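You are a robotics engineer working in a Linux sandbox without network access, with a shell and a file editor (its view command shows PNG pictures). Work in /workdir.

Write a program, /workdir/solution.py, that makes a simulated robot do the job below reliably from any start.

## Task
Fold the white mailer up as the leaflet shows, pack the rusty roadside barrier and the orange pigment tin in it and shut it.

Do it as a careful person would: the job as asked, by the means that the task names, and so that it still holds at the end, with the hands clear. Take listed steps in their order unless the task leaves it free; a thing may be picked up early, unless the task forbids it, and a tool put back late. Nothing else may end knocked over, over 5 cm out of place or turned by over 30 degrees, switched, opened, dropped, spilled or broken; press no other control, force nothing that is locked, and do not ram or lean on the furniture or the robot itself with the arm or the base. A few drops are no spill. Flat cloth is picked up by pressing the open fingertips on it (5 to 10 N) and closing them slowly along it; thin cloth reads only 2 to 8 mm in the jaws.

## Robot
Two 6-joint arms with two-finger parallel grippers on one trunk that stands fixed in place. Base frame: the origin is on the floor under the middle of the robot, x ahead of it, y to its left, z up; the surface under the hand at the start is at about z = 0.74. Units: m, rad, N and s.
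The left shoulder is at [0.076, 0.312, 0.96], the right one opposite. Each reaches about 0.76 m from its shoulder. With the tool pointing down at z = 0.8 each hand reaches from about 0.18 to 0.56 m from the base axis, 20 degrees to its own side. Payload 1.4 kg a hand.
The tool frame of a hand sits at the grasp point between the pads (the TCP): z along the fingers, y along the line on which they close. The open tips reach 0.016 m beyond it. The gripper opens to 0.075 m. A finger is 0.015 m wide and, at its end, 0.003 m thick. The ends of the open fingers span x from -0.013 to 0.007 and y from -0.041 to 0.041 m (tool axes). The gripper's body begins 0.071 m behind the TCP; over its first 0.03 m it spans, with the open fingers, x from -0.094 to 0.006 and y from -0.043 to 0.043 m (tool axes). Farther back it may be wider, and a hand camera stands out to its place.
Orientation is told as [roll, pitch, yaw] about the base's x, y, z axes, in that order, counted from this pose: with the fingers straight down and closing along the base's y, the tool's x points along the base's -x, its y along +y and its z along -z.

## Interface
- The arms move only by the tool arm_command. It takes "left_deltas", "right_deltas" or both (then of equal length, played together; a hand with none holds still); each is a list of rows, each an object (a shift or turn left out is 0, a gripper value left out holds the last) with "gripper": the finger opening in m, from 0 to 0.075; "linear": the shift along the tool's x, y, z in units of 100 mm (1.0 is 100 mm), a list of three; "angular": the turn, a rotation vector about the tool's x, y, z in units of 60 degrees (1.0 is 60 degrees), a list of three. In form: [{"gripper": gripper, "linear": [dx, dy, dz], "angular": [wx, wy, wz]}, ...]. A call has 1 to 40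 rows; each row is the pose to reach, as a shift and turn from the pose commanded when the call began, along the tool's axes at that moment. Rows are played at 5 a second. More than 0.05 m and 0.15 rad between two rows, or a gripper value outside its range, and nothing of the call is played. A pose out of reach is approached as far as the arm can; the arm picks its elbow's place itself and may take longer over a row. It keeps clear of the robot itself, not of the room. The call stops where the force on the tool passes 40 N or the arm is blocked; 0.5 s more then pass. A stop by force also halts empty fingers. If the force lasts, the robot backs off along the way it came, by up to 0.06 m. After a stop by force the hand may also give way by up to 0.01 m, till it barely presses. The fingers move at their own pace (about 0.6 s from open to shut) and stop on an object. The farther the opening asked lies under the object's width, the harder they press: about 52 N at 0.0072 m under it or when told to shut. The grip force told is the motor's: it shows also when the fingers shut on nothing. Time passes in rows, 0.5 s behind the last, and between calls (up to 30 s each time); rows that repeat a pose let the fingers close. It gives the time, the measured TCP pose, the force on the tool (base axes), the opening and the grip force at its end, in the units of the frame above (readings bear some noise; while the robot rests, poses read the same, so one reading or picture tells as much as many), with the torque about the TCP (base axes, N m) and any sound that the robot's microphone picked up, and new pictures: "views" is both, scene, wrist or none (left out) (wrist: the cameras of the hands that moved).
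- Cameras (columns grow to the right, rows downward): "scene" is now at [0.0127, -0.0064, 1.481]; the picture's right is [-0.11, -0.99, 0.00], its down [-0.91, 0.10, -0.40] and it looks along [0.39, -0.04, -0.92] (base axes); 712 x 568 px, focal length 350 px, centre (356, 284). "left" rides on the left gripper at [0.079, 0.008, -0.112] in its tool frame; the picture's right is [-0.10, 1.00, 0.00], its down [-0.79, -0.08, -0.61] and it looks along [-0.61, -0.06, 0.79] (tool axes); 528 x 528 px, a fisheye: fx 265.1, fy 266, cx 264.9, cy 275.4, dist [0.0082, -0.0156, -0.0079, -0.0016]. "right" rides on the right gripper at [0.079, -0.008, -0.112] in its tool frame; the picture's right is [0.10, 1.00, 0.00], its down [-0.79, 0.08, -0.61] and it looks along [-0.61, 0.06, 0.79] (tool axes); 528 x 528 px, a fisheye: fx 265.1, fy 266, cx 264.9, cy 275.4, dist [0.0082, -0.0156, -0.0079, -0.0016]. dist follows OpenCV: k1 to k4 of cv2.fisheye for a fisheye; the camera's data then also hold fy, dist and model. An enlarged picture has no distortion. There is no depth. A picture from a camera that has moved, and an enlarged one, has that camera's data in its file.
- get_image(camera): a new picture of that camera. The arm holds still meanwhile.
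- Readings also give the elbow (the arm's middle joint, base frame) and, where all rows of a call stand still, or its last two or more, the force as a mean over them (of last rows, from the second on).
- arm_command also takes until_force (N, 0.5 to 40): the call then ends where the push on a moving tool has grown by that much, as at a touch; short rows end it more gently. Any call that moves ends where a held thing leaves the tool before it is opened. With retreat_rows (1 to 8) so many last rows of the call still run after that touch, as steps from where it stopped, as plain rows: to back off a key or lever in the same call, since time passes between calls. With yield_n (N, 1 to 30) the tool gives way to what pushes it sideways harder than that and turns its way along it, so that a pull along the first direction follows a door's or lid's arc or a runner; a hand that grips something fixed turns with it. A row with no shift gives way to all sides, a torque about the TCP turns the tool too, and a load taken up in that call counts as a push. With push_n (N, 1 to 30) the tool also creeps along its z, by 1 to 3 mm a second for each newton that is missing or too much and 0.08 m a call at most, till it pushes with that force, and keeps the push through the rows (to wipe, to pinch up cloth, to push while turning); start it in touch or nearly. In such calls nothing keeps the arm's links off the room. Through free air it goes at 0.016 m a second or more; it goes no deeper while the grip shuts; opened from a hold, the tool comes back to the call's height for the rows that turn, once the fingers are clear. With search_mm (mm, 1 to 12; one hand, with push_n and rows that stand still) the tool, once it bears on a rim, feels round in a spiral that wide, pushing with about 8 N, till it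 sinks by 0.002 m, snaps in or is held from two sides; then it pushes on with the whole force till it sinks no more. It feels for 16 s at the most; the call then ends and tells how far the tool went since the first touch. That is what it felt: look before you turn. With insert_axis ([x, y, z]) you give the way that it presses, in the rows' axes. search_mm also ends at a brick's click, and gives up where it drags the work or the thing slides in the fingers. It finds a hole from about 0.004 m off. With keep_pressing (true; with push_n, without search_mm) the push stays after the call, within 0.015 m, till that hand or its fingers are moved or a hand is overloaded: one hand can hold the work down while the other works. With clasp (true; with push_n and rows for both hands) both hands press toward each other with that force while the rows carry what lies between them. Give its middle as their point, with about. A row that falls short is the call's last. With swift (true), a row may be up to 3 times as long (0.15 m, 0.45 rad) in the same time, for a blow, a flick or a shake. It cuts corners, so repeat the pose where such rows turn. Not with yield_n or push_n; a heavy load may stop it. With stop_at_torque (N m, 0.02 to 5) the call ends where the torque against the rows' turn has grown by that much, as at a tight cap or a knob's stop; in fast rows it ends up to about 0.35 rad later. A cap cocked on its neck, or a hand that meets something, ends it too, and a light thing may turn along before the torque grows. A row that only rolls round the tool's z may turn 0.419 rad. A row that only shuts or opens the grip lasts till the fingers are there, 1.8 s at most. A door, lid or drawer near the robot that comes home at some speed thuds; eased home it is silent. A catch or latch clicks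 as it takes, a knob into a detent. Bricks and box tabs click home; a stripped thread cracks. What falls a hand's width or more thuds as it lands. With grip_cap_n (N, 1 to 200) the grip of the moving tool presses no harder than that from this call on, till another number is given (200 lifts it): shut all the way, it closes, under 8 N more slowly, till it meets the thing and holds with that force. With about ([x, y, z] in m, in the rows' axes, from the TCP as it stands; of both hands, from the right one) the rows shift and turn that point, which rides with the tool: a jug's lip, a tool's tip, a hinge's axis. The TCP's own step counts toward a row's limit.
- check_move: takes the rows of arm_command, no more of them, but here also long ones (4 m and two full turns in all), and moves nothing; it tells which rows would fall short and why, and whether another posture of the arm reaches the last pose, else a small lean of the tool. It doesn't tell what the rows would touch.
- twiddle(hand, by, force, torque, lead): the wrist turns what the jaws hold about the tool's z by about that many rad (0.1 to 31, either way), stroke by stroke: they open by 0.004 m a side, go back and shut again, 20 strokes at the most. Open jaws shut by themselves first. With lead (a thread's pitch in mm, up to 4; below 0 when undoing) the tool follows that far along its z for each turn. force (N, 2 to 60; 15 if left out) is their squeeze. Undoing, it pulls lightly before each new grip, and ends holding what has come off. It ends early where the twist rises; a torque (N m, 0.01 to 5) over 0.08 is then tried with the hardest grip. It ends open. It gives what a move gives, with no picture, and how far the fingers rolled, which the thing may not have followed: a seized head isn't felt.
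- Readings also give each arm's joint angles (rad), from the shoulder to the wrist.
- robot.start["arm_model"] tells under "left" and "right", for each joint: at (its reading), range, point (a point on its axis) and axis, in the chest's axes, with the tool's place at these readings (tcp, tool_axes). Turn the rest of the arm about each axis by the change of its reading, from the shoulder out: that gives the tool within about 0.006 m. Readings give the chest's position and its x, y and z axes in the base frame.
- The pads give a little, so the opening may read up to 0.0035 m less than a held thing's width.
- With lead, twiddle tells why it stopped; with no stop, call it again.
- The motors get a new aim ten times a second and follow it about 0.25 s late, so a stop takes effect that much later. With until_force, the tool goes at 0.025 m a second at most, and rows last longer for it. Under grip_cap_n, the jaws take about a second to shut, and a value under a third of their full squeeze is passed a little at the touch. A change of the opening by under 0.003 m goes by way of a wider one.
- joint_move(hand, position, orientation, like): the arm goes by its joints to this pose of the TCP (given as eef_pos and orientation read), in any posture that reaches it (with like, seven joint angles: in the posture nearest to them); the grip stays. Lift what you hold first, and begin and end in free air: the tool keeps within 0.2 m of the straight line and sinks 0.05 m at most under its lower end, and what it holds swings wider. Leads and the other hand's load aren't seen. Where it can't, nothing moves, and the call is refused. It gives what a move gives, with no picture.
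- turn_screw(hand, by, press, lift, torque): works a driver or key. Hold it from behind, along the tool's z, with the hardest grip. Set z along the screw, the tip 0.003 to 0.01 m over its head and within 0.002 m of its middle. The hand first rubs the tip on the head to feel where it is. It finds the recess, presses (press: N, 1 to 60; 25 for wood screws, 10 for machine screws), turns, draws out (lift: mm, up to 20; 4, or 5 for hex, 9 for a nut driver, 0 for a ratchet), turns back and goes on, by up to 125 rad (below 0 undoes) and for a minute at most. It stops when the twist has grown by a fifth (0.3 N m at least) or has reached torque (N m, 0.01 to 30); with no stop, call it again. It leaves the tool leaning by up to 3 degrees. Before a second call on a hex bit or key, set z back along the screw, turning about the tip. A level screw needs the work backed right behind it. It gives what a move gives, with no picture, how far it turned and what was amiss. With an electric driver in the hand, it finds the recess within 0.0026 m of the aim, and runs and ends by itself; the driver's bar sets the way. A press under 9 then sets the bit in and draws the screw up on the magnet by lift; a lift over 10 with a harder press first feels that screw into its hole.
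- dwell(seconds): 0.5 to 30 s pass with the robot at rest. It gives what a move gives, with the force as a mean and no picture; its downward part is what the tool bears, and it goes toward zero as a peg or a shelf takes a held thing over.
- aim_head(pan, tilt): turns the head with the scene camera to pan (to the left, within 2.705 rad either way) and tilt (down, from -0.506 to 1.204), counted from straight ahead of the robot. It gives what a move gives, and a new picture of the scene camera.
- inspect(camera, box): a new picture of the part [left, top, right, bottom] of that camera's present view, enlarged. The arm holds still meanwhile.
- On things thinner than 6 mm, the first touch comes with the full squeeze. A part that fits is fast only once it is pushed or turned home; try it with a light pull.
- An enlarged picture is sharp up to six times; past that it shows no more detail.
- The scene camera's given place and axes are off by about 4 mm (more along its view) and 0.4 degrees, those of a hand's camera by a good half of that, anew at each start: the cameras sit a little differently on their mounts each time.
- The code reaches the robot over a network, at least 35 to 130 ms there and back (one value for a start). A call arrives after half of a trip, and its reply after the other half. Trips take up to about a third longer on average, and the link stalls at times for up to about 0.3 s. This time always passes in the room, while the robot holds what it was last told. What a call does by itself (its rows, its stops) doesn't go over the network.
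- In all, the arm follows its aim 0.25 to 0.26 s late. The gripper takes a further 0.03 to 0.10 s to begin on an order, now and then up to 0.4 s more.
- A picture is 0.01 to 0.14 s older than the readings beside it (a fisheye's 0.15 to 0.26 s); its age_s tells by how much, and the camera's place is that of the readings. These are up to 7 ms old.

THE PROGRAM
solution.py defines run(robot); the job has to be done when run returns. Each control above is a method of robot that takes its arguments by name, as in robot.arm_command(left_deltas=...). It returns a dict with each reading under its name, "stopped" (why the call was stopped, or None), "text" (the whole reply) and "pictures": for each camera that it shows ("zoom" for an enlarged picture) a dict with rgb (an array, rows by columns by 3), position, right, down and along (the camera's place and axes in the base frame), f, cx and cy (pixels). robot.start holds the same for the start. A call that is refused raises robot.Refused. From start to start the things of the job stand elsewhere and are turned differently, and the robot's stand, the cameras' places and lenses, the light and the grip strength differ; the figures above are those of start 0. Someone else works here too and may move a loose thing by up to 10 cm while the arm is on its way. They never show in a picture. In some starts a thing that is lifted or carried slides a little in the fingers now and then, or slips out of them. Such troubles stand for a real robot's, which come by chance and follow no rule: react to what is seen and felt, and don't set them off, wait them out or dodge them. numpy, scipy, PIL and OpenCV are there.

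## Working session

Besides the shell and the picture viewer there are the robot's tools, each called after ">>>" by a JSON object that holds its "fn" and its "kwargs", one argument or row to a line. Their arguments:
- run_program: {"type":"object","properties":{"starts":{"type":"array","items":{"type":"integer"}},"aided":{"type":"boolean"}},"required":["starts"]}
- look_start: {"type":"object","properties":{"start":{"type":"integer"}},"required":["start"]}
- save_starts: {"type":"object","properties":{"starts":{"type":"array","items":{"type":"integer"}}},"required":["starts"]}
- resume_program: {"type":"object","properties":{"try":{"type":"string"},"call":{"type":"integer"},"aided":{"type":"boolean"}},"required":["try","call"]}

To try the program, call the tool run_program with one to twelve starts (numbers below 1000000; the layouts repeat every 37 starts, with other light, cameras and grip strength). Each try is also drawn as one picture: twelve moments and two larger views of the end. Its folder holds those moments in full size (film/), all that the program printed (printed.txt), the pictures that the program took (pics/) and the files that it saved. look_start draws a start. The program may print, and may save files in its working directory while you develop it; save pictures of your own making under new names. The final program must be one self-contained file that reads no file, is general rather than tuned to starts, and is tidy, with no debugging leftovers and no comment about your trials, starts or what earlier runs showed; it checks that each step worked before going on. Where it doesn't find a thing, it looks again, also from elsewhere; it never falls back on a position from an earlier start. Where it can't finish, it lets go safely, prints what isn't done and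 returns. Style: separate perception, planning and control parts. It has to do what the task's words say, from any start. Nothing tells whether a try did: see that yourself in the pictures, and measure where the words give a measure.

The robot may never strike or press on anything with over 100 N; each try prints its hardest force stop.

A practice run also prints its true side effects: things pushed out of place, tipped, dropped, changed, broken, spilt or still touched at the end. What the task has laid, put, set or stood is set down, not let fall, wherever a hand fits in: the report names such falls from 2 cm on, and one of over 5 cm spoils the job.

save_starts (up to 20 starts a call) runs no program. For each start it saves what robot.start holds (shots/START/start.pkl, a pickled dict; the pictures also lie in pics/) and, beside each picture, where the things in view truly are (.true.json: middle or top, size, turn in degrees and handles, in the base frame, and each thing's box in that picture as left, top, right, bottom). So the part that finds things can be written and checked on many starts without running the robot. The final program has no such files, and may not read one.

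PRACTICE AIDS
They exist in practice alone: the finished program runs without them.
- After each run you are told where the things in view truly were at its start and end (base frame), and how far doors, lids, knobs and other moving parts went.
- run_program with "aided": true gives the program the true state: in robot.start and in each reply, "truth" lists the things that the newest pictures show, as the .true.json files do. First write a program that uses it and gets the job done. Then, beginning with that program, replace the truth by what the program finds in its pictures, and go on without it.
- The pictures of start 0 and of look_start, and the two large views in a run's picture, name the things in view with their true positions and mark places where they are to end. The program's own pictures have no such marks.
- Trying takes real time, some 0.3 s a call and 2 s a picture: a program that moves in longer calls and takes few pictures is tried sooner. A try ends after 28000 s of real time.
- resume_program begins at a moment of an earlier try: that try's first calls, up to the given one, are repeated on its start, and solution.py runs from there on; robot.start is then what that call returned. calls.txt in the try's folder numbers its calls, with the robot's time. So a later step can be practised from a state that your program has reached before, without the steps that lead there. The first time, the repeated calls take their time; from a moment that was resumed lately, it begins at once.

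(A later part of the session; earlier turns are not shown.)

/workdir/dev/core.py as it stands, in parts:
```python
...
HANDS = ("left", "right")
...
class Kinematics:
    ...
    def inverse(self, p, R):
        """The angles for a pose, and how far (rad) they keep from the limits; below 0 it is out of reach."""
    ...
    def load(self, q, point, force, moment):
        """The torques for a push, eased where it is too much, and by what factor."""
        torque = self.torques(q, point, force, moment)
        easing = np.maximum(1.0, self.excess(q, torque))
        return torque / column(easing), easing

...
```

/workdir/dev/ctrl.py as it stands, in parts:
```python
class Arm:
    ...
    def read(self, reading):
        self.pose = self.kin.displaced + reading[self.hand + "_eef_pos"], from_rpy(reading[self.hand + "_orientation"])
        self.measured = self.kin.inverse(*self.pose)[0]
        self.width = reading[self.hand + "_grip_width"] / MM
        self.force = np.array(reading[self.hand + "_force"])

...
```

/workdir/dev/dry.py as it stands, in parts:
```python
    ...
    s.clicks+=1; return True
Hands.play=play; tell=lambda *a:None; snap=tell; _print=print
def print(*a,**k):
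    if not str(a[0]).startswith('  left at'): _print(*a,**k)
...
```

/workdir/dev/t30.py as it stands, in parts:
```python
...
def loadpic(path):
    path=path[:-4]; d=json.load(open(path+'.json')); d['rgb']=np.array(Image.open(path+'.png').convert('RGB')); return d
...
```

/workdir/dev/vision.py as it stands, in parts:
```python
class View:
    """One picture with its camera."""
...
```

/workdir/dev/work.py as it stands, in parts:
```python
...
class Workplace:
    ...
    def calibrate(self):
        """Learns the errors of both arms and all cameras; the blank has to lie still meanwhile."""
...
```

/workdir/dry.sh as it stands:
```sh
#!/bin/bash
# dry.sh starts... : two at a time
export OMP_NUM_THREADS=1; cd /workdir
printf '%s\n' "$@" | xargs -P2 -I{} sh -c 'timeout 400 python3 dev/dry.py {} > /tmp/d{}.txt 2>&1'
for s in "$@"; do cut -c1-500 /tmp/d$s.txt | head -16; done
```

```bash
cd /workdir; cat > /tmp/t5.py <<'EOF'
exec(open('/workdir/dev/t30.py').read())
for S in sys.argv[1:]:
    d=f'/workdir/runs/064_start{S}/'
    J,_,tr=pickle.load(open(d+'cp_sur.pkl','rb')); tr=pickle.load(open(d+'cp_cal.pkl','rb'))[2]
    for h in HANDS: J.hands[h].kin.displaced=np.zeros(3); J.eyes.errors[h]=np.zeros(15)
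    files=[f for f in sorted(glob.glob(d+'pics/*.png')) if 5<int(os.path.basename(f)[:3])]
    def nxt(kind):
        f=next(f for f in files if f.endswith(kind+'.png')); files.remove(f); return {'pictures':{kind:loadpic(f)}}
    class R:
        def get_image(s,camera):
            r=nxt(camera)
            if camera in HANDS:
                v=View(r['pictures'][camera]); e=J.eyes; Rm=v.R@e.seats[camera][1].T; a=J.hands[camera]; a.measured=a.kin.inverse(v.position+a.kin.displaced-Rm@e.seats[camera][0],Rm)[0]; a.width=75
            return r
        def inspect(s,**k): return nxt('zoom')
    J.eyes.robot=R(); J.go=lambda *a:None; J.find_goods=lambda n:None
    J.calibrate()
    print(S,J.mailer.pose,tr['white mailer']['centre'],tr['white mailer']['yaw'],[(h,np.degrees(J.eyes.errors[h][:6]).round(1),(J.eyes.errors[h][12:]*1000).round()) for h in HANDS],(J.eyes.head_error*1000).round())
EOF
grep -n dwell dev/dry.py | cut -c1-200; (python3 /tmp/t5.py 7 1 16 2>&1 | tail -8 | cut -c1-330) & ./dry.sh 7; wait
```

```text
7 [  0.294   0.377 -86.293] [0.291, 0.37, 0.741] -86.0 [('left', array([-0.7, -0.1,  0.2,  4.6,  3.4,  0.6]), array([23.,  2., -4.])), ('right', array([-0.1,  0.5,  0. , -3.7, -0.6, -0.2]), array([-13.,   3.,   1.]))] [ 0.  0. -0. -0. -0. -0.]
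1 [   0.375    0.289 -114.162] [0.375, 0.286, 0.741] -114.0 [('left', array([ 0.6, -0.3,  0.8,  1.9, -0.8,  4.8]), array([12., -0.,  0.])), ('right', array([-0.1, -0.1, -0.1, -3.3, -1. ,  2.1]), array([-18.,   1.,  -1.]))] [-0.  0.  3.  1. -2. -1.]
16 [  0.309   0.288 -60.037] [0.311, 0.281, 0.741] -60.0 [('left', array([-0.8, -0.4,  0.7, -5.4,  3.3, -5.7]), array([-22.,   6.,   3.])), ('right', array([-0.7,  0.7, -0.1,  0.6, -0.1, -1.1]), array([-5.,  6.,  1.]))] [ 0.  1.  0. -1.  1. -0.]
#7 table [ 0.2  -0.28  0.57]  @291,370,-86
 aside: barrier:R0 tin:R0 [1s cpu, 44s]
 edges: ^Rback ear:L0 ^Rback ear:L0 ^Lback ear:L0 ^Lback ear:L0 ^Rinner:L0 ^Rinner:L0 >(0.36,0.30,-74) Lback ear:L0 ^front:L3 ^front:L3 ^Linner:L0 ^Linner:L0 [10s cpu, 249s]
 ends: Lback ear:L0 Rback ear:L3 >(0.40,0.29,-14) Lback ear:L0 Lback ear:L0 Lback ear:L0 [15s cpu, 323s]
 front: >(0.38,0.07,-87) front:L10 floor:R0 front wall:L0 FAIL Traceback (most recent call last):
  File "/workdir/dev/dry.py", line 53, in <module>
    try: f(J)
         ~^^^
  File "<string>", line 2538, in fold_front
  File "<string>", line 2446, in stand_front
  File "<string>", line 2302, in achieve
  File "<string>", line 2443, in flatten
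  File "<string>", line 2148, in flatten
  File "<string>", line 1680, in dwell
AttributeError: 'NoneType' object has no attribute 'dwell'
 front=54 back=49 Lbe=88 Linner=31 Rbe=95 Rinner=31 @377,69,-87
```

```bash
cd /workdir; sed -i 's/^Hands.play=play/Hands.play=play; Hands.dwell=lambda s,t:None/' dev/dry.py; grep -c 'Hands.dwell' dev/dry.py; (for i in $(seq 1 14); do sleep 240; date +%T; top -bn1 | head -22 | tail -20 | awk 'NR==1||NR>5{print $2,$3,$4,$9,$12}' | tr '\n' ';'; echo; done > /tmp/load.txt 2>&1 &)
```

```text
1
```

>>> {"fn": "run_program", "kwargs": {
  "starts": [1,3,5,6,7,10,11,12,14,16,17,18],
  "aided": true
}}

```text
start 1: the program ran to its end; ended at 1488 s after 624 calls; force stops 0; side effects: none; picture: runs/067_start1/film.png
truly, at the start (base frame, m): white mailer middle [0.375, 0.286, 0.741], turned -114.0 degrees; rusty roadside barrier middle [0.351, -0.204, 0.752], turned 20.0 degrees; white mailer inside top [0.378, 0.284, 0.743], turned -114.0 degrees; orange pigment tin middle [0.37, -0.098, 0.749], turned 45.0 degrees; green rag middle [0.277, -0.424, 0.761], its own corners [[0.282, -0.364, 0.742], [0.195, -0.399, 0.742], [0.352, -0.403, 0.764], [0.379, -0.412, 0.741]], 24% lying open; white mailer front wall middle [0.289, 0.324, 0.741], turned to 0.0 degrees (shut 90.0, open 0.0); white mailer right front ear middle [0.24, 0.212, 0.741], turned to -0.0 degrees (shut 90.0, open 0.0); orange t-shirt middle [0.522, -0.472, 0.784], its own corners (two of the hem, then the upper outer ends) [[0.428, -0.481, 0.743], [0.532, -0.453, 0.742], [0.441, -0.601, 0.752], [0.453, -0.413, 0.741]], the middle of its top edge [0.632, -0.505, 0.745], 12% lying open; white mailer right outer wall middle [0.321, 0.166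, 0.741], turned to 0.0 degrees (shut 90.0, open 0.0); white mailer right wall top middle [0.307, 0.134, 0.741], turned to 0.0 degrees (shut 90.0, open 0.0); white mailer left front ear middle [0.34, 0.436, 0.741], turned to -0.0 degrees (shut 90.0, open 0.0); white mailer right inner wall middle [0.292, 0.101, 0.741], turned to 0.0 degrees (shut 90.0, open 0.0); white mailer back wall middle [0.461, 0.248, 0.741], turned to -0.0 degrees (shut 90.0, open 0.0); white mailer right back ear middle [0.409, 0.136, 0.741], turned to 0.0 degrees (shut 90.0, open 0.0); white mailer left outer wall middle [0.428, 0.406, 0.741], turned to 0.0 degrees (shut 90.0, open 0.0); white mailer left wall top middle [0.443, 0.438, 0.741], turned to 0.0 degrees (shut 90.0, open 0.0)
truly, at the end (base frame, m): white mailer middle [0.38, 0.033, 0.741], turned -101.0 degrees; orange pigment tin middle [0.359, 0.064, 0.752], turned 133.0 degrees; green rag middle [0.277, -0.424, 0.761], its own corners [[0.282, -0.364, 0.742], [0.195, -0.399, 0.742], [0.352, -0.403, 0.764], [0.379, -0.412, 0.741]], 24% lying open; orange t-shirt middle [0.522, -0.472, 0.784], its own corners (two of the hem, then the upper outer ends) [[0.428, -0.481, 0.743], [0.532, -0.453, 0.742], [0.441, -0.601, 0.752], [0.453, -0.413, 0.741]], the middle of its top edge [0.632, -0.505, 0.745], 12% lying open
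truly, parts that move: white mailer front wall turns from 90 (shut) to 0 (open) degrees: 0 at the start, 0 to 161.1 on the way, 89.1 at the end; white mailer right front ear turns from 90 (shut) to 0 (open) degrees: -0 at the start, -70.9 to 138.7 on the way, 89.5 at the end; white mailer right outer wall turns from 90 (shut) to 0 (open) degrees: 0 at the start, -0.2 to 90.4 on the way, 89.6 at the end; white mailer right wall top turns from 90 (shut) to 0 (open) degrees: 0 at the start, -0.4 to 90.5 on the way, 89.2 at the end; white mailer left front ear turns from 90 (shut) to 0 (open) degrees: -0 at the start, -70.9 to 148.2 on the way, 89.5 at the end; white mailer right inner wall turns from 90 (shut) to 0 (open) degrees: 0 at the start, -0.1 to 126.4 on the way, 90.2 at the end; white mailer back wall turns from 90 (shut) to 0 (open) degrees: -0 at the start, -0.4 to 87.3 on the way, 84.5 at the end; white mailer right back ear turns from 90 (shut) to 0 (open) degrees: 0 at the start, 0 to 96.3 on the way, 89.5 at the end

start 3: the program ran to its end; ended at 1808 s after 823 calls; force stops 0; side effects: order box front is still touched; picture: runs/067_start3/film.png
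truly, at the start (base frame, m): white mailer middle [0.428, 0.152, 0.741], turned -108.0 degrees; rusty roadside barrier middle [0.419, -0.315, 0.752], turned 75.0 degrees; white mailer inside top [0.431, 0.15, 0.743], turned -108.0 degrees; orange pigment tin middle [0.334, -0.143, 0.749], turned -110.0 degrees; white mailer right front ear middle [0.301, 0.065, 0.741], turned to -0.0 degrees (shut 90.0, open 0.0); white mailer front wall middle [0.339, 0.181, 0.741], turned to 0.0 degrees (shut 90.0, open 0.0); white mailer right outer wall middle [0.386, 0.027, 0.741], turned to 0.0 degrees (shut 90.0, open 0.0); white mailer right wall top middle [0.375, -0.007, 0.741], turned to 0.0 degrees (shut 90.0, open 0.0); white mailer right inner wall middle [0.364, -0.04, 0.741], turned to 0.0 degrees (shut 90.0, open 0.0); white mailer left front ear middle [0.378, 0.297, 0.741], turned to -0.0 degrees (shut 90.0, open 0.0); white mailer right back ear middle [0.477, 0.006, 0.741], turned to 0.0 degrees (shut 90.0, open 0.0); white mailer back wall middle [0.517, 0.122, 0.741], turned to -0.0 degrees (shut 90.0, open 0.0); white mailer left outer wall middle [0.469, 0.276, 0.741], turned to 0.0 degrees (shut 90.0, open 0.0); white mailer left wall top middle [0.48, 0.31, 0.741], turned to 0.0 degrees (shut 90.0, open 0.0); white mailer left back ear middle [0.554, 0.239, 0.741], turned to 0.0 degrees (shut 90.0, open 0.0); white mailer right lid wing middle [0.57, -0.013, 0.741], turned to 0.0 degrees (shut 90.0, open 0.0)
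truly, at the end (base frame, m): white mailer middle [0.373, 0.042, 0.743], turned -84.0 degrees; rusty roadside barrier middle [0.4, 0.045, 0.757], turned -85.0 degrees; orange pigment tin middle [0.353, 0.052, 0.753], turned 179.0 degrees; white mailer front wall middle [0.312, 0.036, 0.774], turned to 90.8 degrees (shut 90.0, open 0.0); white mailer right lid wing middle [0.427, -0.054, 0.87], turned to 54.0 degrees (shut 90.0, open 0.0); white mailer left inner wall middle [0.364, 0.133, 0.776], turned to 89.6 degrees (shut 90.0, open 0.0); white mailer left wall top middle [0.363, 0.137, 0.808], turned to 89.8 degrees (shut 90.0, open 0.0); white mailer left outer wall middle [0.363, 0.14, 0.776], turned to 89.6 degrees (shut 90.0, open 0.0); white mailer right wall top middle [0.381, -0.052, 0.808], turned to 89.2 degrees (shut 90.0, open 0.0); white mailer right front ear middle [0.349, -0.056, 0.773], turned to 89.6 degrees (shut 90.0, open 0.0); white mailer back wall middle [0.436, 0.049, 0.777], turned to 86.9 degrees (shut 90.0, open 0.0); white mailer right back ear middle [0.418, -0.049, 0.776], turned to 89.5 degrees (shut 90.0, open 0.0); white mailer right inner wall middle [0.382, -0.049, 0.776], turned to 90.2 degrees (shut 90.0, open 0.0); white mailer right outer wall middle [0.382, -0.056, 0.776], turned to 89.6 degrees (shut 90.0, open 0.0); white mailer left lid wing middle [0.404, 0.133, 0.87], turned to 89.7 degrees (shut 90.0, open 0.0); white mailer lid middle [0.437, 0.049, 0.869], turned to 1.6 degrees (shut 90.0, open 0.0)
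truly, parts that move: white mailer right front ear turns from 90 (shut) to 0 (open) degrees: -0 at the start, -78 to 142.1 on the way, 89.6 at the end; white mailer front wall turns from 90 (shut) to 0 (open) degrees: 0 at the start, 0 to 162.5 on the way, 90.8 at the end; white mailer right outer wall turns from 90 (shut) to 0 (open) degrees: 0 at the start, -0.4 to 90.5 on the way, 89.6 at the end; white mailer right wall top turns from 90 (shut) to 0 (open) degrees: 0 at the start, 0 to 91.5 on the way, 89.2 at the end; white mailer right inner wall turns from 90 (shut) to 0 (open) degrees: 0 at the start, 0 to 137.2 on the way, 90.2 at the end; white mailer left front ear turns from 90 (shut) to 0 (open) degrees: -0 at the start, -78 to 148.3 on the way, 89.5 at the end; white mailer right back ear turns from 90 (shut) to 0 (open) degrees: 0 at the start, 0 to 96.1 on the way, 89.5 at the end; white mailer back wall turns from 90 (shut) to 0 (open) degrees: -0 at the start, -0.2 to 89.9 on the way, 86.9 at the end

start 5: the program ran to its end; ended at 1583 s after 725 calls; force stops 0; side effects: none; picture: runs/067_start5/film.png
truly, at the start (base frame, m): white mailer middle [0.345, 0.265, 0.741], turned -104.0 degrees; rusty roadside barrier middle [0.489, -0.217, 0.752], turned -104.0 degrees; white mailer inside top [0.349, 0.264, 0.743], turned -104.0 degrees; orange pigment tin middle [0.339, -0.026, 0.749], turned 66.0 degrees; white mailer front wall middle [0.255, 0.288, 0.741], turned to 0.0 degrees (shut 90.0, open 0.0); white mailer back wall middle [0.437, 0.242, 0.741], turned to -0.0 degrees (shut 90.0, open 0.0); white mailer right inner wall middle [0.296, 0.069, 0.741], turned to 0.0 degrees (shut 90.0, open 0.0); white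 mailer left outer wall middle [0.377, 0.392, 0.741], turned to 0.0 degrees (shut 90.0, open 0.0); white mailer right outer wall middle [0.314, 0.138, 0.741], turned to 0.0 degrees (shut 90.0, open 0.0); white mailer left front ear middle [0.285, 0.406, 0.741], turned to -0.0 degrees (shut 90.0, open 0.0); white mailer right front ear middle [0.226, 0.169, 0.741], turned to -0.0 degrees (shut 90.0, open 0.0); white mailer left back ear middle [0.465, 0.361, 0.741], turned to 0.0 degrees (shut 90.0, open 0.0); white mailer right back ear middle [0.406, 0.123, 0.741], turned to 0.0 degrees (shut 90.0, open 0.0); white mailer right wall top middle [0.305, 0.103, 0.741], turned to 0.0 degrees (shut 90.0, open 0.0); white mailer left wall top middle [0.386, 0.427, 0.741], turned to 0.0 degrees (shut 90.0, open 0.0); white mailer lid middle [0.526, 0.219, 0.741], turned to -0.0 degrees (shut 90.0, open 0.0)
truly, at the end (base frame, m): white mailer middle [0.386, 0.016, 0.741], turned -102.0 degrees; rusty roadside barrier middle [0.414, 0.014, 0.755], turned -104.0 degrees; white mailer inside top [0.39, 0.015, 0.743], turned -102.0 degrees; orange pigment tin middle [0.364, 0.035, 0.752], turned 47.0 degrees; green rag middle [0.327, -0.424, 0.761], its own corners [[0.332, -0.363, 0.742], [0.245, -0.399, 0.742], [0.402, -0.403, 0.764], [0.429, -0.412, 0.741]], 24% lying open
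truly, parts that move: white mailer front wall turns from 90 (shut) to 0 (open) degrees: 0 at the start, 0 to 162.5 on the way, 88.5 at the end; white mailer back wall turns from 90 (shut) to 0 (open) degrees: -0 at the start, -0.4 to 88.6 on the way, 84.5 at the end; white mailer right inner wall turns from 90 (shut) to 0 (open) degrees: 0 at the start, 0 to 138.8 on the way, 91.9 at the end; white mailer left outer wall turns from 90 (shut) to 0 (open) degrees: 0 at the start, -0.2 to 90.5 on the way, 89.6 at the end; white mailer right outer wall turns from 90 (shut) to 0 (open) degrees: 0 at the start, -0.2 to 90.5 on the way, 89.6 at the end; white mailer left front ear turns from 90 (shut) to 0 (open) degrees: -0 at the start, -78 to 142.4 on the way, 89.5 at the end; white mailer right front ear turns from 90 (shut) to 0 (open) degrees: -0 at the start, -78 to 146 on the way, 89.5 at the end; white mailer left back ear turns from 90 (shut) to 0 (open) degrees: 0 at the start, 0 to 103.7 on the way, 89.5 at the end

start 6: the program ran to its end; ended at 1488 s after 658 calls; force stops 0; side effects: none; picture: runs/067_start6/film.png
truly, at the start (base frame, m): white mailer middle [0.451, 0.191, 0.741], turned 10.0 degrees; rusty roadside barrier middle [0.282, -0.099, 0.752], turned -91.0 degrees; white mailer inside top [0.45, 0.195, 0.743], turned 10.0 degrees; orange pigment tin middle [0.309, -0.208, 0.749], turned 5.0 degrees; white mailer left back ear middle [0.314, 0.262, 0.741], turned to 0.0 degrees (shut 90.0, open 0.0); white mailer left outer wall middle [0.322, 0.169, 0.741], turned to 0.0 degrees (shut 90.0, open 0.0); white mailer back wall middle [0.435, 0.284, 0.741], turned to -0.0 degrees (shut 90.0, open 0.0); white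 mailer left wall top middle [0.287, 0.163, 0.741], turned to 0.0 degrees (shut 90.0, open 0.0); white mailer left lid wing middle [0.309, 0.357, 0.741], turned to 0.0 degrees (shut 90.0, open 0.0); white mailer left inner wall middle [0.252, 0.157, 0.741], turned to 0.0 degrees (shut 90.0, open 0.0); white mailer lid middle [0.419, 0.375, 0.741], turned to -0.0 degrees (shut 90.0, open 0.0); white mailer left front ear middle [0.346, 0.079, 0.741], turned to -0.0 degrees (shut 90.0, open 0.0); white mailer front wall middle [0.467, 0.099, 0.741], turned to 0.0 degrees (shut 90.0, open 0.0); white mailer right back ear middle [0.556, 0.303, 0.741], turned to 0.0 degrees (shut 90.0, open 0.0); white mailer tuck flap middle [0.404, 0.462, 0.741], turned to -0.0 degrees (shut 90.0, open 0.0); white mailer right outer wall middle [0.58, 0.214, 0.741], turned to 0.0 degrees (shut 90.0, open 0.0)
truly, at the end (base frame, m): white mailer middle [0.371, 0.034, 0.741], turned -105.0 degrees; green rag middle [0.327, -0.474, 0.761], its own corners [[0.332, -0.413, 0.742], [0.245, -0.449, 0.742], [0.402, -0.453, 0.764], [0.429, -0.462, 0.741]], 24% lying open
truly, parts that move: white mailer left back ear turns from 90 (shut) to 0 (open) degrees: 0 at the start, 0 to 94.8 on the way, 89.5 at the end; white mailer left outer wall turns from 90 (shut) to 0 (open) degrees: 0 at the start, -0.2 to 90.4 on the way, 89.6 at the end; white mailer back wall turns from 90 (shut) to 0 (open) degrees: -0 at the start, -0.3 to 86.8 on the way, 84.7 at the end; white mailer left wall top turns from 90 (shut) to 0 (open) degrees: 0 at the start, 0 to 91.3 on the way, 90.4 at the end; white mailer left lid wing turns from 90 (shut) to 0 (open) degrees: 0 at the start, -0.1 to 172 on the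 way, 91 at the end; white mailer left inner wall turns from 90 (shut) to 0 (open) degrees: 0 at the start, -0.1 to 139 on the way, 89 at the end; white mailer lid turns from 90 (shut) to 0 (open) degrees: -0 at the start, -1.5 to 95.5 on the way, 95.5 at the end; white mailer left front ear turns from 90 (shut) to 0 (open) degrees: -0 at the start, -67.9 to 144.3 on the way, 89.5 at the end

start 7: the program ran to its end; ended at 864 s after 383 calls; force stops 0; side effects: none; picture: runs/067_start7/film.png
truly, at the start (base frame, m): white mailer middle [0.291, 0.37, 0.741], turned -86.0 degrees; rusty roadside barrier middle [0.319, -0.105, 0.752], turned -80.0 degrees; white mailer inside top [0.295, 0.37, 0.743], turned -86.0 degrees; orange pigment tin middle [0.299, 0.043, 0.749], turned -137.0 degrees; green rag middle [0.277, -0.374, 0.761], its own corners [[0.282, -0.313, 0.742], [0.195, -0.349, 0.742], [0.352, -0.353, 0.764], [0.379, -0.362, 0.741]], 24% lying open; white mailer right outer wall middle [0.3, 0.239, 0.741], turned to 0.0 degrees (shut 90.0, open 0.0); white mailer right front ear middle [0.207, 0.241, 0.741], turned to -0.0 degrees (shut 90.0, open 0.0); white mailer right wall top middle [0.302, 0.203, 0.741], turned to 0.0 degrees (shut 90.0, open 0.0); orange t-shirt middle [0.522, -0.422, 0.784], its own corners (two of the hem, then the upper outer ends) [[0.428, -0.43, 0.743], [0.533, -0.403, 0.742], [0.442, -0.551, 0.752], [0.453, -0.363, 0.741]], the middle of its top edge [0.632, -0.454, 0.745], 12% lying open; white mailer front wall middle [0.198, 0.364, 0.741], turned to 0.0 degrees (shut 90.0, open 0.0); white mailer right back ear middle [0.392, 0.253, 0.741], turned to 0.0 degrees (shut 90.0, open 0.0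); white mailer right inner wall middle [0.304, 0.168, 0.741], turned to 0.0 degrees (shut 90.0, open 0.0); white mailer back wall middle [0.385, 0.375, 0.741], turned to -0.0 degrees (shut 90.0, open 0.0); white mailer left outer wall middle [0.283, 0.5, 0.741], turned to 0.0 degrees (shut 90.0, open 0.0); white mailer left front ear middle [0.191, 0.486, 0.741], turned to -0.0 degrees (shut 90.0, open 0.0); white mailer right lid wing middle [0.485, 0.27, 0.741], turned to 0.0 degrees (shut 90.0, open 0.0)
truly, at the end (base frame, m): white mailer middle [0.333, 0.212, 0.741], turned -62.0 degrees; rusty roadside barrier middle [0.292, -0.238, 0.752], turned 172.0 degrees; white mailer inside top [0.336, 0.214, 0.743], turned -62.0 degrees; orange pigment tin middle [0.434, -0.245, 0.749], turned -124.0 degrees; white mailer front wall middle [0.278, 0.183, 0.774], turned to 89.3 degrees (shut 90.0, open 0.0); white mailer right front ear middle [0.316, 0.072, 0.772], turned to -40.3 degrees (shut 90.0, open 0.0); white mailer left front ear middle [0.208, 0.277, 0.772], turned to -40.3 degrees (shut 90.0, open 0.0); white mailer back wall middle [0.411, 0.253, 0.76], turned to 34.2 degrees (shut 90.0, open 0.0); white mailer right outer wall middle [0.394, 0.096, 0.742], turned to 0.1 degrees (shut 90.0, open 0.0); white mailer left outer wall middle [0.272, 0.328, 0.742], turned to 0.2 degrees (shut 90.0, open 0.0); white mailer right back ear middle [0.444, 0.156, 0.781], turned to 74.9 degrees (shut 90.0, open 0.0); white mailer left back ear middle [0.349, 0.336, 0.781], turned to 75.7 degrees (shut 90.0, open 0.0); white mailer right wall top middle [0.411, 0.064, 0.742], turned to 0.8 degrees (shut 90.0, open 0.0); white mailer left wall top middle [0.255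, 0.36, 0.742], turned to 0.5 degrees (shut 90.0, open 0.0); white mailer left inner wall middle [0.243, 0.383, 0.764], turned to 44.0 degrees (shut 90.0, open 0.0); white mailer right inner wall middle [0.423, 0.041, 0.763], turned to 41.1 degrees (shut 90.0, open 0.0)
truly, parts that move: white mailer right outer wall turns from 90 (shut) to 0 (open) degrees: 0 at the start, -0.2 to 1.9 on the way, 0.1 at the end; white mailer right front ear turns from 90 (shut) to 0 (open) degrees: -0 at the start, -77.1 to 0.4 on the way, -40.3 at the end; white mailer right wall top turns from 90 (shut) to 0 (open) degrees: 0 at the start, -0.6 to 5.1 on the way, 0.8 at the end; white mailer front wall turns from 90 (shut) to 0 (open) degrees: 0 at the start, 0 to 162.4 on the way, 89.3 at the end; white mailer right back ear turns from 90 (shut) to 0 (open) degrees: 0 at the start, 0 to 95.5 on the way, 74.9 at the end; white mailer right inner wall turns from 90 (shut) to 0 (open) degrees: 0 at the start, -0.4 to 67 on the way, 41.1 at the end; white mailer back wall turns from 90 (shut) to 0 (open) degrees: -0 at the start, -0.1 to 36.5 on the way, 34.2 at the end; white mailer left outer wall turns from 90 (shut) to 0 (open) degrees: 0 at the start, -0.1 to 0.8 on the way, 0.2 at the end

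start 10: the program ran to its end; ended at 1586 s after 712 calls; force stops 1, the hardest at 40 N; side effects: none; picture: runs/067_start10/film.png
truly, at the start (base frame, m): white mailer middle [0.409, 0.25, 0.741], turned -101.0 degrees; rusty roadside barrier middle [0.516, -0.159, 0.752], turned 15.0 degrees; white mailer inside top [0.413, 0.249, 0.743], turned -101.0 degrees; orange pigment tin middle [0.402, -0.072, 0.749], turned -124.0 degrees; white mailer front wall middle [0.317, 0.268, 0.741], turned to 0.0 degrees (shut 90.0, open 0.0); white mailer right front ear middle [0.295, 0.147, 0.741], turned to -0.0 degrees (shut 90.0, open 0.0); green rag middle [0.377, -0.424, 0.761], its own corners [[0.382, -0.363, 0.742], [0.295, -0.399, 0.742], [0.452, -0.403, 0.764], [0.479, -0.412, 0.741]], 24% lying open; white mailer right outer wall middle [0.384, 0.121, 0.741], turned to 0.0 degrees (shut 90.0, open 0.0); white mailer right wall top middle [0.377, 0.086, 0.741], turned to 0.0 degrees (shut 90.0, open 0.0); white mailer left front ear middle [0.342, 0.388, 0.741], turned to -0.0 degrees (shut 90.0, open 0.0); white mailer right inner wall middle [0.37, 0.051, 0.741], turned to 0.0 degrees (shut 90.0, open 0.0); white mailer back wall middle [0.502, 0.232, 0.741], turned to -0.0 degrees (shut 90.0, open 0.0); white mailer right back ear middle [0.477, 0.112, 0.741], turned to 0.0 degrees (shut 90.0, open 0.0); white mailer left outer wall middle [0.434, 0.378, 0.741], turned to 0.0 degrees (shut 90.0, open 0.0); white mailer left wall top middle [0.441, 0.414, 0.741], turned to 0.0 degrees (shut 90.0, open 0.0); white mailer left back ear middle [0.524, 0.352, 0.741], turned to 0.0 degrees (shut 90.0, open 0.0)
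truly, at the end (base frame, m): white mailer middle [0.391, 0.016, 0.741], turned -99.0 degrees; rusty roadside barrier middle [0.411, 0.011, 0.755], turned 79.0 degrees; white mailer inside top [0.395, 0.015, 0.743], turned -99.0 degrees; orange pigment tin middle [0.366, 0.028, 0.752], turned -13.0 degrees; green rag middle [0.377, -0.424, 0.761], its own corners [[0.382, -0.363, 0.742], [0.295, -0.399, 0.742], [0.452, -0.403, 0.764], [0.479, -0.412, 0.741]], 24% lying open
truly, parts that move: white mailer front wall turns from 90 (shut) to 0 (open) degrees: 0 at the start, 0 to 159.5 on the way, 88.4 at the end; white mailer right front ear turns from 90 (shut) to 0 (open) degrees: -0 at the start, -64.2 to 138 on the way, 89.5 at the end; white mailer right outer wall turns from 90 (shut) to 0 (open) degrees: 0 at the start, -0.2 to 90.5 on the way, 89.6 at the end; white mailer right wall top turns from 90 (shut) to 0 (open) degrees: 0 at the start, 0 to 90.3 on the way, 86.7 at the end; white mailer left front ear turns from 90 (shut) to 0 (open) degrees: -0 at the start, -64.2 to 144.8 on the way, 89.5 at the end; white mailer right inner wall turns from 90 (shut) to 0 (open) degrees: 0 at the start, 0 to 128.4 on the way, 92.7 at the end; white mailer back wall turns from 90 (shut) to 0 (open) degrees: -0 at the start, -0.4 to 88.4 on the way, 85 at the end; white mailer right back ear turns from 90 (shut) to 0 (open) degrees: 0 at the start, 0 to 99.5 on the way, 89.5 at the end

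start 11: the program ran to its end; ended at 1596 s after 724 calls; force stops 2, the hardest at 40 N; side effects: none; picture: runs/067_start11/film.png
truly, at the start (base frame, m): white mailer middle [0.371, 0.141, 0.741], turned -75.0 degrees; rusty roadside barrier middle [0.49, -0.195, 0.752], turned 19.0 degrees; white mailer inside top [0.375, 0.142, 0.743], turned -75.0 degrees; orange pigment tin middle [0.356, -0.221, 0.749], turned 87.0 degrees; white mailer front wall middle [0.281, 0.117, 0.741], turned to 0.0 degrees (shut 90.0, open 0.0); white mailer right front ear middle [0.314, -0.001, 0.741], turned to -0.0 degrees (shut 90.0, open 0.0); white mailer right inner wall middle [0.425, -0.054, 0.741], turned to 0.0 degrees (shut 90.0, open 0.0); white mailer left front ear middle [0.249, 0.235, 0.741], turned to -0.0 degrees (shut 90.0, open 0.0); white mailer right outer wall middle [0.406, 0.015, 0.741], turned to 0.0 degrees (shut 90.0, open 0.0); white mailer right wall top middle [0.415, -0.02, 0.741], turned to 0.0 degrees (shut 90.0, open 0.0); white mailer left outer wall middle [0.337, 0.268, 0.741], turned to 0.0 degrees (shut 90.0, open 0.0); white mailer back wall middle [0.462, 0.166, 0.741], turned to -0.0 degrees (shut 90.0, open 0.0); white mailer left wall top middle [0.327, 0.302, 0.741], turned to 0.0 degrees (shut 90.0, open 0.0); white mailer right back ear middle [0.493, 0.048, 0.741], turned to 0.0 degrees (shut 90.0, open 0.0); white mailer left back ear middle [0.428, 0.284, 0.741], turned to 0.0 degrees (shut 90.0, open 0.0); white mailer left inner wall middle [0.318, 0.336, 0.741], turned to 0.0 degrees (shut 90.0, open 0.0)
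truly, at the end (base frame, m): white mailer middle [0.255, 0.037, 0.741], turned -99.0 degrees; white mailer inside top [0.259, 0.037, 0.743], turned -99.0 degrees; orange pigment tin middle [0.25, 0.05, 0.752], turned 57.0 degrees; green rag middle [0.377, -0.474, 0.761], its own corners [[0.382, -0.414, 0.742], [0.295, -0.449, 0.742], [0.452, -0.453, 0.764], [0.479, -0.462, 0.741]], 24% lying open
truly, parts that move: white mailer front wall turns from 90 (shut) to 0 (open) degrees: 0 at the start, 0 to 162.1 on the way, 89 at the end; white mailer right front ear turns from 90 (shut) to 0 (open) degrees: -0 at the start, -75.8 to 138.3 on the way, 89.5 at the end; white mailer right inner wall turns from 90 (shut) to 0 (open) degrees: 0 at the start, -0.6 to 131.8 on the way, 92 at the end; white mailer left front ear turns from 90 (shut) to 0 (open) degrees: -0 at the start, -75.8 to 147.7 on the way, 89.5 at the end; white mailer right outer wall turns from 90 (shut) to 0 (open) degrees: 0 at the start, -0.2 to 90.5 on the way, 89.6 at the end; white mailer right wall top turns from 90 (shut) to 0 (open) degrees: 0 at the start, -0.8 to 90.9 on the way, 87.4 at the end; white mailer left outer wall turns from 90 (shut) to 0 (open) degrees: 0 at the start, -0.2 to 90.5 on the way, 89.6 at the end; white mailer back wall turns from 90 (shut) to 0 (open) degrees: -0 at the start, -0.6 to 88.1 on the way, 84.9 at the end

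start 12: the program ran to its end; ended at 1405 s after 625 calls; force stops 1, the hardest at 40 N; side effects: none; picture: runs/067_start12/film.png
truly, at the start (base frame, m): white mailer middle [0.371, -0.001, 0.741], turned 53.0 degrees; rusty roadside barrier middle [0.392, -0.348, 0.752], turned -31.0 degrees; white mailer inside top [0.368, 0.002, 0.743], turned 53.0 degrees; orange pigment tin middle [0.403, -0.234, 0.749], turned -40.0 degrees; white mailer back wall middle [0.296, 0.056, 0.741], turned to -0.0 degrees (shut 90.0, open 0.0); white mailer left back ear middle [0.224, -0.043, 0.741], turned to 0.0 degrees (shut 90.0, open 0.0); white mailer left front ear middle [0.372, -0.154, 0.741], turned to -0.0 degrees (shut 90.0, open 0.0); white mailer left outer wall middle [0.293, -0.106, 0.741], turned to 0.0 degrees (shut 90.0, open 0.0); white mailer left lid wing middle [0.155, 0.023, 0.741], turned to 0.0 degrees (shut 90.0, open 0.0); white mailer lid middle [0.222, 0.111, 0.741], turned to -0.0 degrees (shut 90.0, open 0.0); white mailer left wall top middle [0.271, -0.134, 0.741], turned to 0.0 degrees (shut 90.0, open 0.0); white mailer left inner wall middle [0.25, -0.162, 0.741], turned to 0.0 degrees (shut 90.0, open 0.0); white mailer right back ear middle [0.37, 0.153, 0.741], turned to 0.0 degrees (shut 90.0, open 0.0); white mailer front wall middle [0.446, -0.057, 0.741], turned to 0.0 degrees (shut 90.0, open 0.0); white mailer right lid wing middle [0.288, 0.201, 0.741], turned to 0.0 degrees (shut 90.0, open 0.0); white mailer tuck flap middle [0.151, 0.164, 0.741], turned to -0.0 degrees (shut 90.0, open 0.0)
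truly, at the end (base frame, m): white mailer middle [0.359, 0.031, 0.741], turned -93.0 degrees; green rag middle [0.277, -0.574, 0.761], its own corners [[0.282, -0.514, 0.742], [0.195, -0.549, 0.742], [0.352, -0.553, 0.764], [0.379, -0.562, 0.741]], 24% lying open; orange t-shirt middle [0.522, -0.622, 0.784], its own corners (two of the hem, then the upper outer ends) [[0.428, -0.631, 0.743], [0.532, -0.603, 0.742], [0.441, -0.751, 0.752], [0.453, -0.563, 0.741]], the middle of its top edge [0.632, -0.655, 0.745], 12% lying open
truly, parts that move: white mailer back wall turns from 90 (shut) to 0 (open) degrees: -0 at the start, -0.3 to 89.7 on the way, 84.6 at the end; white mailer left back ear turns from 90 (shut) to 0 (open) degrees: 0 at the start, 0 to 94.9 on the way, 89.5 at the end; white mailer left front ear turns from 90 (shut) to 0 (open) degrees: -0 at the start, -77.1 to 148.9 on the way, 89.5 at the end; white mailer left outer wall turns from 90 (shut) to 0 (open) degrees: 0 at the start, -0.2 to 90.5 on the way, 89.5 at the end; white mailer left lid wing turns from 90 (shut) to 0 (open) degrees: 0 at the start, -0.1 to 172 on the way, 90.5 at the end; white mailer lid turns from 90 (shut) to 0 (open) degrees: -0 at the start, -1.5 to 93.3 on the way, 93.3 at the end; white mailer left wall top turns from 90 (shut) to 0 (open) degrees: 0 at the start, -0.1 to 91.5 on the way, 90.6 at the end; white mailer left inner wall turns from 90 (shut) to 0 (open) degrees: 0 at the start, 0 to 136.1 on the way, 88.8 at the end

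start 14: the program ran to its end; ended at 1485 s after 667 calls; force stops 1, the hardest at 40 N; side effects: none; picture: runs/067_start14/film.png
truly, at the start (base frame, m): white mailer middle [0.328, 0.166, 0.741], turned 153.0 degrees; rusty roadside barrier middle [0.235, -0.264, 0.752], turned 66.0 degrees; white mailer inside top [0.326, 0.162, 0.743], turned 153.0 degrees; orange pigment tin middle [0.419, -0.074, 0.749], turned 154.0 degrees; green rag middle [0.277, -0.474, 0.761], its own corners [[0.282, -0.413, 0.742], [0.195, -0.449, 0.742], [0.352, -0.453, 0.764], [0.379, -0.462, 0.741]], 24% lying open; white mailer front wall middle [0.371, 0.249, 0.741], turned to 0.0 degrees (shut 90.0, open 0.0); orange t-shirt middle [0.522, -0.522, 0.784], its own corners (two of the hem, then the upper outer ends) [[0.428, -0.53, 0.743], [0.533, -0.503, 0.742], [0.442, -0.651, 0.752], [0.453, -0.463, 0.741]], the middle of its top edge [0.633, -0.554, 0.745], 12% lying open; white mailer right front ear middle [0.262, 0.305, 0.741], turned to -0.0 degrees (shut 90.0, open 0.0); white mailer right outer wall middle [0.212, 0.226, 0.741], turned to -0.0 degrees (shut 90.0, open 0.0); white mailer back wall middle [0.285, 0.082, 0.741], turned to -0.0 degrees (shut 90.0, open 0.0); white mailer left front ear middle [0.479, 0.192, 0.741], turned to -0.0 degrees (shut 90.0, open 0.0); white mailer left outer wall middle [0.444, 0.106, 0.741], turned to 0.0 degrees (shut 90.0, open 0.0); white mailer right wall top middle [0.18, 0.243, 0.741], turned to -0.0 degrees (shut 90.0, open 0.0); white mailer right back ear middle [0.177, 0.14, 0.741], turned to 0.0 degrees (shut 90.0, open 0.0); white mailer left wall top middle [0.476, 0.089, 0.741], turned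 to 0.0 degrees (shut 90.0, open 0.0); white mailer left back ear middle [0.394, 0.027, 0.741], turned to 0.0 degrees (shut 90.0, open 0.0)
truly, at the end (base frame, m): white mailer middle [0.389, 0.025, 0.741], turned -99.0 degrees; green rag middle [0.277, -0.474, 0.761], its own corners [[0.282, -0.413, 0.742], [0.195, -0.449, 0.742], [0.352, -0.453, 0.764], [0.379, -0.462, 0.741]], 24% lying open; orange t-shirt middle [0.522, -0.522, 0.784], its own corners (two of the hem, then the upper outer ends) [[0.428, -0.53, 0.743], [0.533, -0.503, 0.742], [0.442, -0.651, 0.752], [0.453, -0.463, 0.741]], the middle of its top edge [0.633, -0.554, 0.745], 12% lying open
truly, parts that move: white mailer front wall turns from 90 (shut) to 0 (open) degrees: 0 at the start, 0 to 162.1 on the way, 88.1 at the end; white mailer right front ear turns from 90 (shut) to 0 (open) degrees: -0 at the start, -76.5 to 138.4 on the way, 89.5 at the end; white mailer right outer wall turns from 90 (shut) to 0 (open) degrees: -0 at the start, -0.5 to 90.4 on the way, 89.6 at the end; white mailer back wall turns from 90 (shut) to 0 (open) degrees: -0 at the start, -0.4 to 87.6 on the way, 84.3 at the end; white mailer left front ear turns from 90 (shut) to 0 (open) degrees: -0 at the start, -76.5 to 148.2 on the way, 89.5 at the end; white mailer left outer wall turns from 90 (shut) to 0 (open) degrees: 0 at the start, -0.2 to 90.5 on the way, 89.5 at the end; white mailer right wall top turns from 90 (shut) to 0 (open) degrees: -0 at the start, -0.1 to 80.4 on the way, 79.1 at the end; white mailer right back ear turns from 90 (shut) to 0 (open) degrees: 0 at the start, 0 to 100.7 on the way, 89.5 at the end

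start 16: the program ran to its end; ended at 869 s after 374 calls; force stops 1, the hardest at 40 N; side effects: none; picture: runs/067_start16/film.png
truly, at the start (base frame, m): white mailer middle [0.311, 0.281, 0.741], turned -60.0 degrees; rusty roadside barrier middle [0.243, -0.012, 0.752], turned 108.0 degrees; white mailer inside top [0.315, 0.283, 0.743], turned -60.0 degrees; orange pigment tin middle [0.484, 0.033, 0.749], turned 150.0 degrees; green rag middle [0.277, -0.424, 0.761], its own corners [[0.282, -0.364, 0.742], [0.195, -0.399, 0.742], [0.352, -0.403, 0.764], [0.379, -0.412, 0.741]], 24% lying open; white mailer front wall middle [0.23, 0.233, 0.741], turned to 0.0 degrees (shut 90.0, open 0.0); white mailer left outer wall middle [0.245, 0.394, 0.741], turned to 0.0 degrees (shut 90.0, open 0.0); white mailer left front ear middle [0.169, 0.34, 0.741], turned to -0.0 degrees (shut 90.0, open 0.0); white mailer back wall middle [0.393, 0.328, 0.741], turned to -0.0 degrees (shut 90.0, open 0.0); white mailer left wall top middle [0.227, 0.425, 0.741], turned to 0.0 degrees (shut 90.0, open 0.0); white mailer left back ear middle [0.329, 0.433, 0.741], turned to 0.0 degrees (shut 90.0, open 0.0); white mailer right outer wall middle [0.378, 0.168, 0.741], turned to 0.0 degrees (shut 90.0, open 0.0); white mailer right front ear middle [0.293, 0.128, 0.741], turned to -0.0 degrees (shut 90.0, open 0.0); orange t-shirt middle [0.522, -0.472, 0.784], its own corners (two of the hem, then the upper outer ends) [[0.428, -0.481, 0.743], [0.532, -0.453, 0.742], [0.441, -0.601, 0.752], [0.453, -0.413, 0.741]], the middle of its top edge [0.632, -0.505, 0.745], 12% lying open; white mailer left inner wall middle [0.209, 0.455, 0.741], turned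 to 0.0 degrees (shut 90.0, open 0.0); white mailer right back ear middle [0.453, 0.222, 0.741], turned to 0.0 degrees (shut 90.0, open 0.0)
truly, at the end (base frame, m): white mailer middle [0.372, 0.167, 0.741], turned -51.0 degrees; rusty roadside barrier middle [0.27, -0.259, 0.752], turned 169.0 degrees; white mailer inside top [0.375, 0.17, 0.743], turned -51.0 degrees; orange pigment tin middle [0.47, -0.296, 0.749], turned 9.0 degrees; white mailer front wall middle [0.325, 0.129, 0.774], turned to 90.8 degrees (shut 90.0, open 0.0); white mailer right front ear middle [0.383, 0.028, 0.773], turned to -40.8 degrees (shut 90.0, open 0.0); white mailer left front ear middle [0.238, 0.208, 0.773], turned to -40.8 degrees (shut 90.0, open 0.0); white mailer back wall middle [0.441, 0.223, 0.76], turned to 34.0 degrees (shut 90.0, open 0.0); white mailer right outer wall middle [0.454, 0.065, 0.742], turned to 0.0 degrees (shut 90.0, open 0.0); white mailer left outer wall middle [0.29, 0.269, 0.742], turned to 0.2 degrees (shut 90.0, open 0.0); white mailer right back ear middle [0.493, 0.133, 0.781], turned to 75.1 degrees (shut 90.0, open 0.0); white mailer left back ear middle [0.365, 0.292, 0.781], turned to 75.5 degrees (shut 90.0, open 0.0); white mailer right wall top middle [0.477, 0.037, 0.742], turned to 1.1 degrees (shut 90.0, open 0.0); white mailer left wall top middle [0.267, 0.297, 0.742], turned to 0.6 degrees (shut 90.0, open 0.0); white mailer right inner wall middle [0.493, 0.018, 0.765], turned to 44.9 degrees (shut 90.0, open 0.0); white mailer left inner wall middle [0.251, 0.317, 0.765], turned to 44.8 degrees (shut 90.0, open 0.0)
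truly, parts that move: white mailer front wall turns from 90 (shut) to 0 (open) degrees: 0 at the start, 0 to 162.6 on the way, 90.8 at the end; white mailer left outer wall turns from 90 (shut) to 0 (open) degrees: 0 at the start, -0.2 to 0.3 on the way, 0.2 at the end; white mailer left front ear turns from 90 (shut) to 0 (open) degrees: -0 at the start, -77.8 to -0 on the way, -40.8 at the end; white mailer back wall turns from 90 (shut) to 0 (open) degrees: -0 at the start, -0.5 to 36.5 on the way, 34 at the end; white mailer left wall top turns from 90 (shut) to 0 (open) degrees: 0 at the start, 0 to 10 on the way, 0.6 at the end; white mailer left back ear turns from 90 (shut) to 0 (open) degrees: 0 at the start, 0 to 95.7 on the way, 75.5 at the end; white mailer right outer wall turns from 90 (shut) to 0 (open) degrees: 0 at the start, -0.2 to 0.9 on the way, 0 at the end; white mailer right front ear turns from 90 (shut) to 0 (open) degrees: -0 at the start, -77.8 to -0 on the way, -40.8 at the end

start 17: the program ran to its end; ended at 1622 s after 756 calls; force stops 0; side effects: order barrier on the floor; order tin on the floor; picture: runs/067_start17/film.png
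truly, at the start (base frame, m): white mailer middle [0.458, 0.187, 0.741], turned -72.0 degrees; rusty roadside barrier middle [0.498, -0.148, 0.752], turned -21.0 degrees; white mailer inside top [0.462, 0.188, 0.743], turned -72.0 degrees; orange pigment tin middle [0.359, -0.289, 0.749], turned -114.0 degrees; white mailer front wall middle [0.369, 0.159, 0.741], turned to 0.0 degrees (shut 90.0, open 0.0); white mailer left front ear middle [0.333, 0.276, 0.741], turned to -0.0 degrees (shut 90.0, open 0.0); white mailer left outer wall middle [0.419, 0.312, 0.741], turned to 0.0 degrees (shut 90.0, open 0.0); white mailer left wall top middle [0.408, 0.346, 0.741], turned to 0.0 degrees (shut 90.0, open 0.0); green rag middle [0.427, -0.474, 0.761], its own corners [[0.432, -0.413, 0.742], [0.345, -0.449, 0.742], [0.502, -0.453, 0.764], [0.529, -0.461, 0.741]], 24% lying open; white mailer right front ear middle [0.407, 0.042, 0.741], turned to -0.0 degrees (shut 90.0, open 0.0); white mailer left inner wall middle [0.397, 0.38, 0.741], turned to 0.0 degrees (shut 90.0, open 0.0); white mailer back wall middle [0.548, 0.215, 0.741], turned to -0.0 degrees (shut 90.0, open 0.0); white mailer left back ear middle [0.51, 0.332, 0.741], turned to 0.0 degrees (shut 90.0, open 0.0); white mailer right outer wall middle [0.498, 0.062, 0.741], turned to 0.0 degrees (shut 90.0, open 0.0); white mailer right wall top middle [0.509, 0.028, 0.741], turned to 0.0 degrees (shut 90.0, open 0.0); white mailer right back ear middle [0.584, 0.098, 0.741], turned to 0.0 degrees (shut 90.0, open 0.0)
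truly, at the end (base frame, m): white mailer middle [0.319, 0.086, 0.164], turned -59.0 degrees; rusty roadside barrier middle [0.548, 0.128, 0.012], turned 10.0 degrees; white mailer inside top [0.316, 0.084, 0.163], turned -59.0 degrees; orange pigment tin middle [0.604, -0.016, 0.009], turned 42.0 degrees; green rag middle [0.427, -0.474, 0.761], its own corners [[0.432, -0.413, 0.742], [0.345, -0.449, 0.742], [0.502, -0.453, 0.764], [0.529, -0.461, 0.741]], 24% lying open
truly, parts that move: white mailer front wall turns from 90 (shut) to 0 (open) degrees: 0 at the start, 0 to 158.1 on the way, 88.1 at the end; white mailer left front ear turns from 90 (shut) to 0 (open) degrees: -0 at the start, -60 to 154.1 on the way, 89.5 at the end; white mailer left outer wall turns from 90 (shut) to 0 (open) degrees: 0 at the start, -0.2 to 90.5 on the way, 89.5 at the end; white mailer left wall top turns from 90 (shut) to 0 (open) degrees: 0 at the start, -4.2 to 90.7 on the way, 90 at the end; white mailer right front ear turns from 90 (shut) to 0 (open) degrees: -0 at the start, -60 to 141.3 on the way, 89.5 at the end; white mailer left inner wall turns from 90 (shut) to 0 (open) degrees: 0 at the start, 0 to 137.6 on the way, 89.4 at the end; white mailer back wall turns from 90 (shut) to 0 (open) degrees: -0 at the start, -0.3 to 88.7 on the way, 84.9 at the end; white mailer left back ear turns from 90 (shut) to 0 (open) degrees: 0 at the start, 0 to 102.7 on the way, 89.5 at the end

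start 18: the program ran to its end; ended at 1417 s after 634 calls; force stops 0; side effects: none; picture: runs/067_start18/film.png
truly, at the start (base frame, m): white mailer middle [0.394, 0.308, 0.741], turned -105.0 degrees; rusty roadside barrier middle [0.471, 0.024, 0.752], turned 121.0 degrees; white mailer inside top [0.398, 0.307, 0.743], turned -105.0 degrees; orange pigment tin middle [0.307, -0.074, 0.749], turned 126.0 degrees; green rag middle [0.377, -0.374, 0.761], its own corners [[0.382, -0.314, 0.742], [0.295, -0.349, 0.742], [0.452, -0.353, 0.764], [0.479, -0.362, 0.741]], 24% lying open; white mailer front wall middle [0.304, 0.333, 0.741], turned to 0.0 degrees (shut 90.0, open 0.0); white mailer right front ear middle [0.272, 0.214, 0.741], turned to -0.0 degrees (shut 90.0, open 0.0); white mailer right outer wall middle [0.359, 0.181, 0.741], turned to 0.0 degrees (shut 90.0, open 0.0); white mailer right wall top middle [0.35, 0.147, 0.741], turned to 0.0 degrees (shut 90.0, open 0.0); white mailer left front ear middle [0.337, 0.45, 0.741], turned to -0.0 degrees (shut 90.0, open 0.0); white mailer right inner wall middle [0.341, 0.113, 0.741], turned to 0.0 degrees (shut 90.0, open 0.0); white mailer left outer wall middle [0.429, 0.434, 0.741], turned to 0.0 degrees (shut 90.0, open 0.0); white mailer back wall middle [0.485, 0.283, 0.741], turned to -0.0 degrees (shut 90.0, open 0.0); white mailer right back ear middle [0.451, 0.165, 0.741], turned to 0.0 degrees (shut 90.0, open 0.0); white mailer left wall top middle [0.438, 0.469, 0.741], turned to 0.0 degrees (shut 90.0, open 0.0); orange t-shirt middle [0.622, -0.422, 0.784], its own corners (two of the hem, then the upper outer ends) [[0.528, -0.431, 0.743], [0.632, -0.403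, 0.742], [0.541, -0.551, 0.752], [0.553, -0.363, 0.741]], the middle of its top edge [0.732, -0.455, 0.745], 12% lying open
truly, at the end (base frame, m): white mailer middle [0.379, 0.033, 0.741], turned -100.0 degrees; green rag middle [0.377, -0.374, 0.761], its own corners [[0.382, -0.314, 0.742], [0.295, -0.349, 0.742], [0.452, -0.353, 0.764], [0.479, -0.362, 0.741]], 24% lying open
truly, parts that move: white mailer front wall turns from 90 (shut) to 0 (open) degrees: 0 at the start, 0 to 156.1 on the way, 88.6 at the end; white mailer right front ear turns from 90 (shut) to 0 (open) degrees: -0 at the start, -54.1 to 128.7 on the way, 89.5 at the end; white mailer right outer wall turns from 90 (shut) to 0 (open) degrees: 0 at the start, -0.4 to 90.5 on the way, 89.6 at the end; white mailer right wall top turns from 90 (shut) to 0 (open) degrees: 0 at the start, 0 to 91.6 on the way, 88.8 at the end; white mailer left front ear turns from 90 (shut) to 0 (open) degrees: -0 at the start, -54.1 to 147.7 on the way, 89.5 at the end; white mailer right inner wall turns from 90 (shut) to 0 (open) degrees: 0 at the start, 0 to 137.9 on the way, 90.6 at the end; white mailer left outer wall turns from 90 (shut) to 0 (open) degrees: 0 at the start, -0.2 to 90.5 on the way, 89.5 at the end; white mailer back wall turns from 90 (shut) to 0 (open) degrees: -0 at the start, -0.2 to 88.3 on the way, 85 at the end
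```

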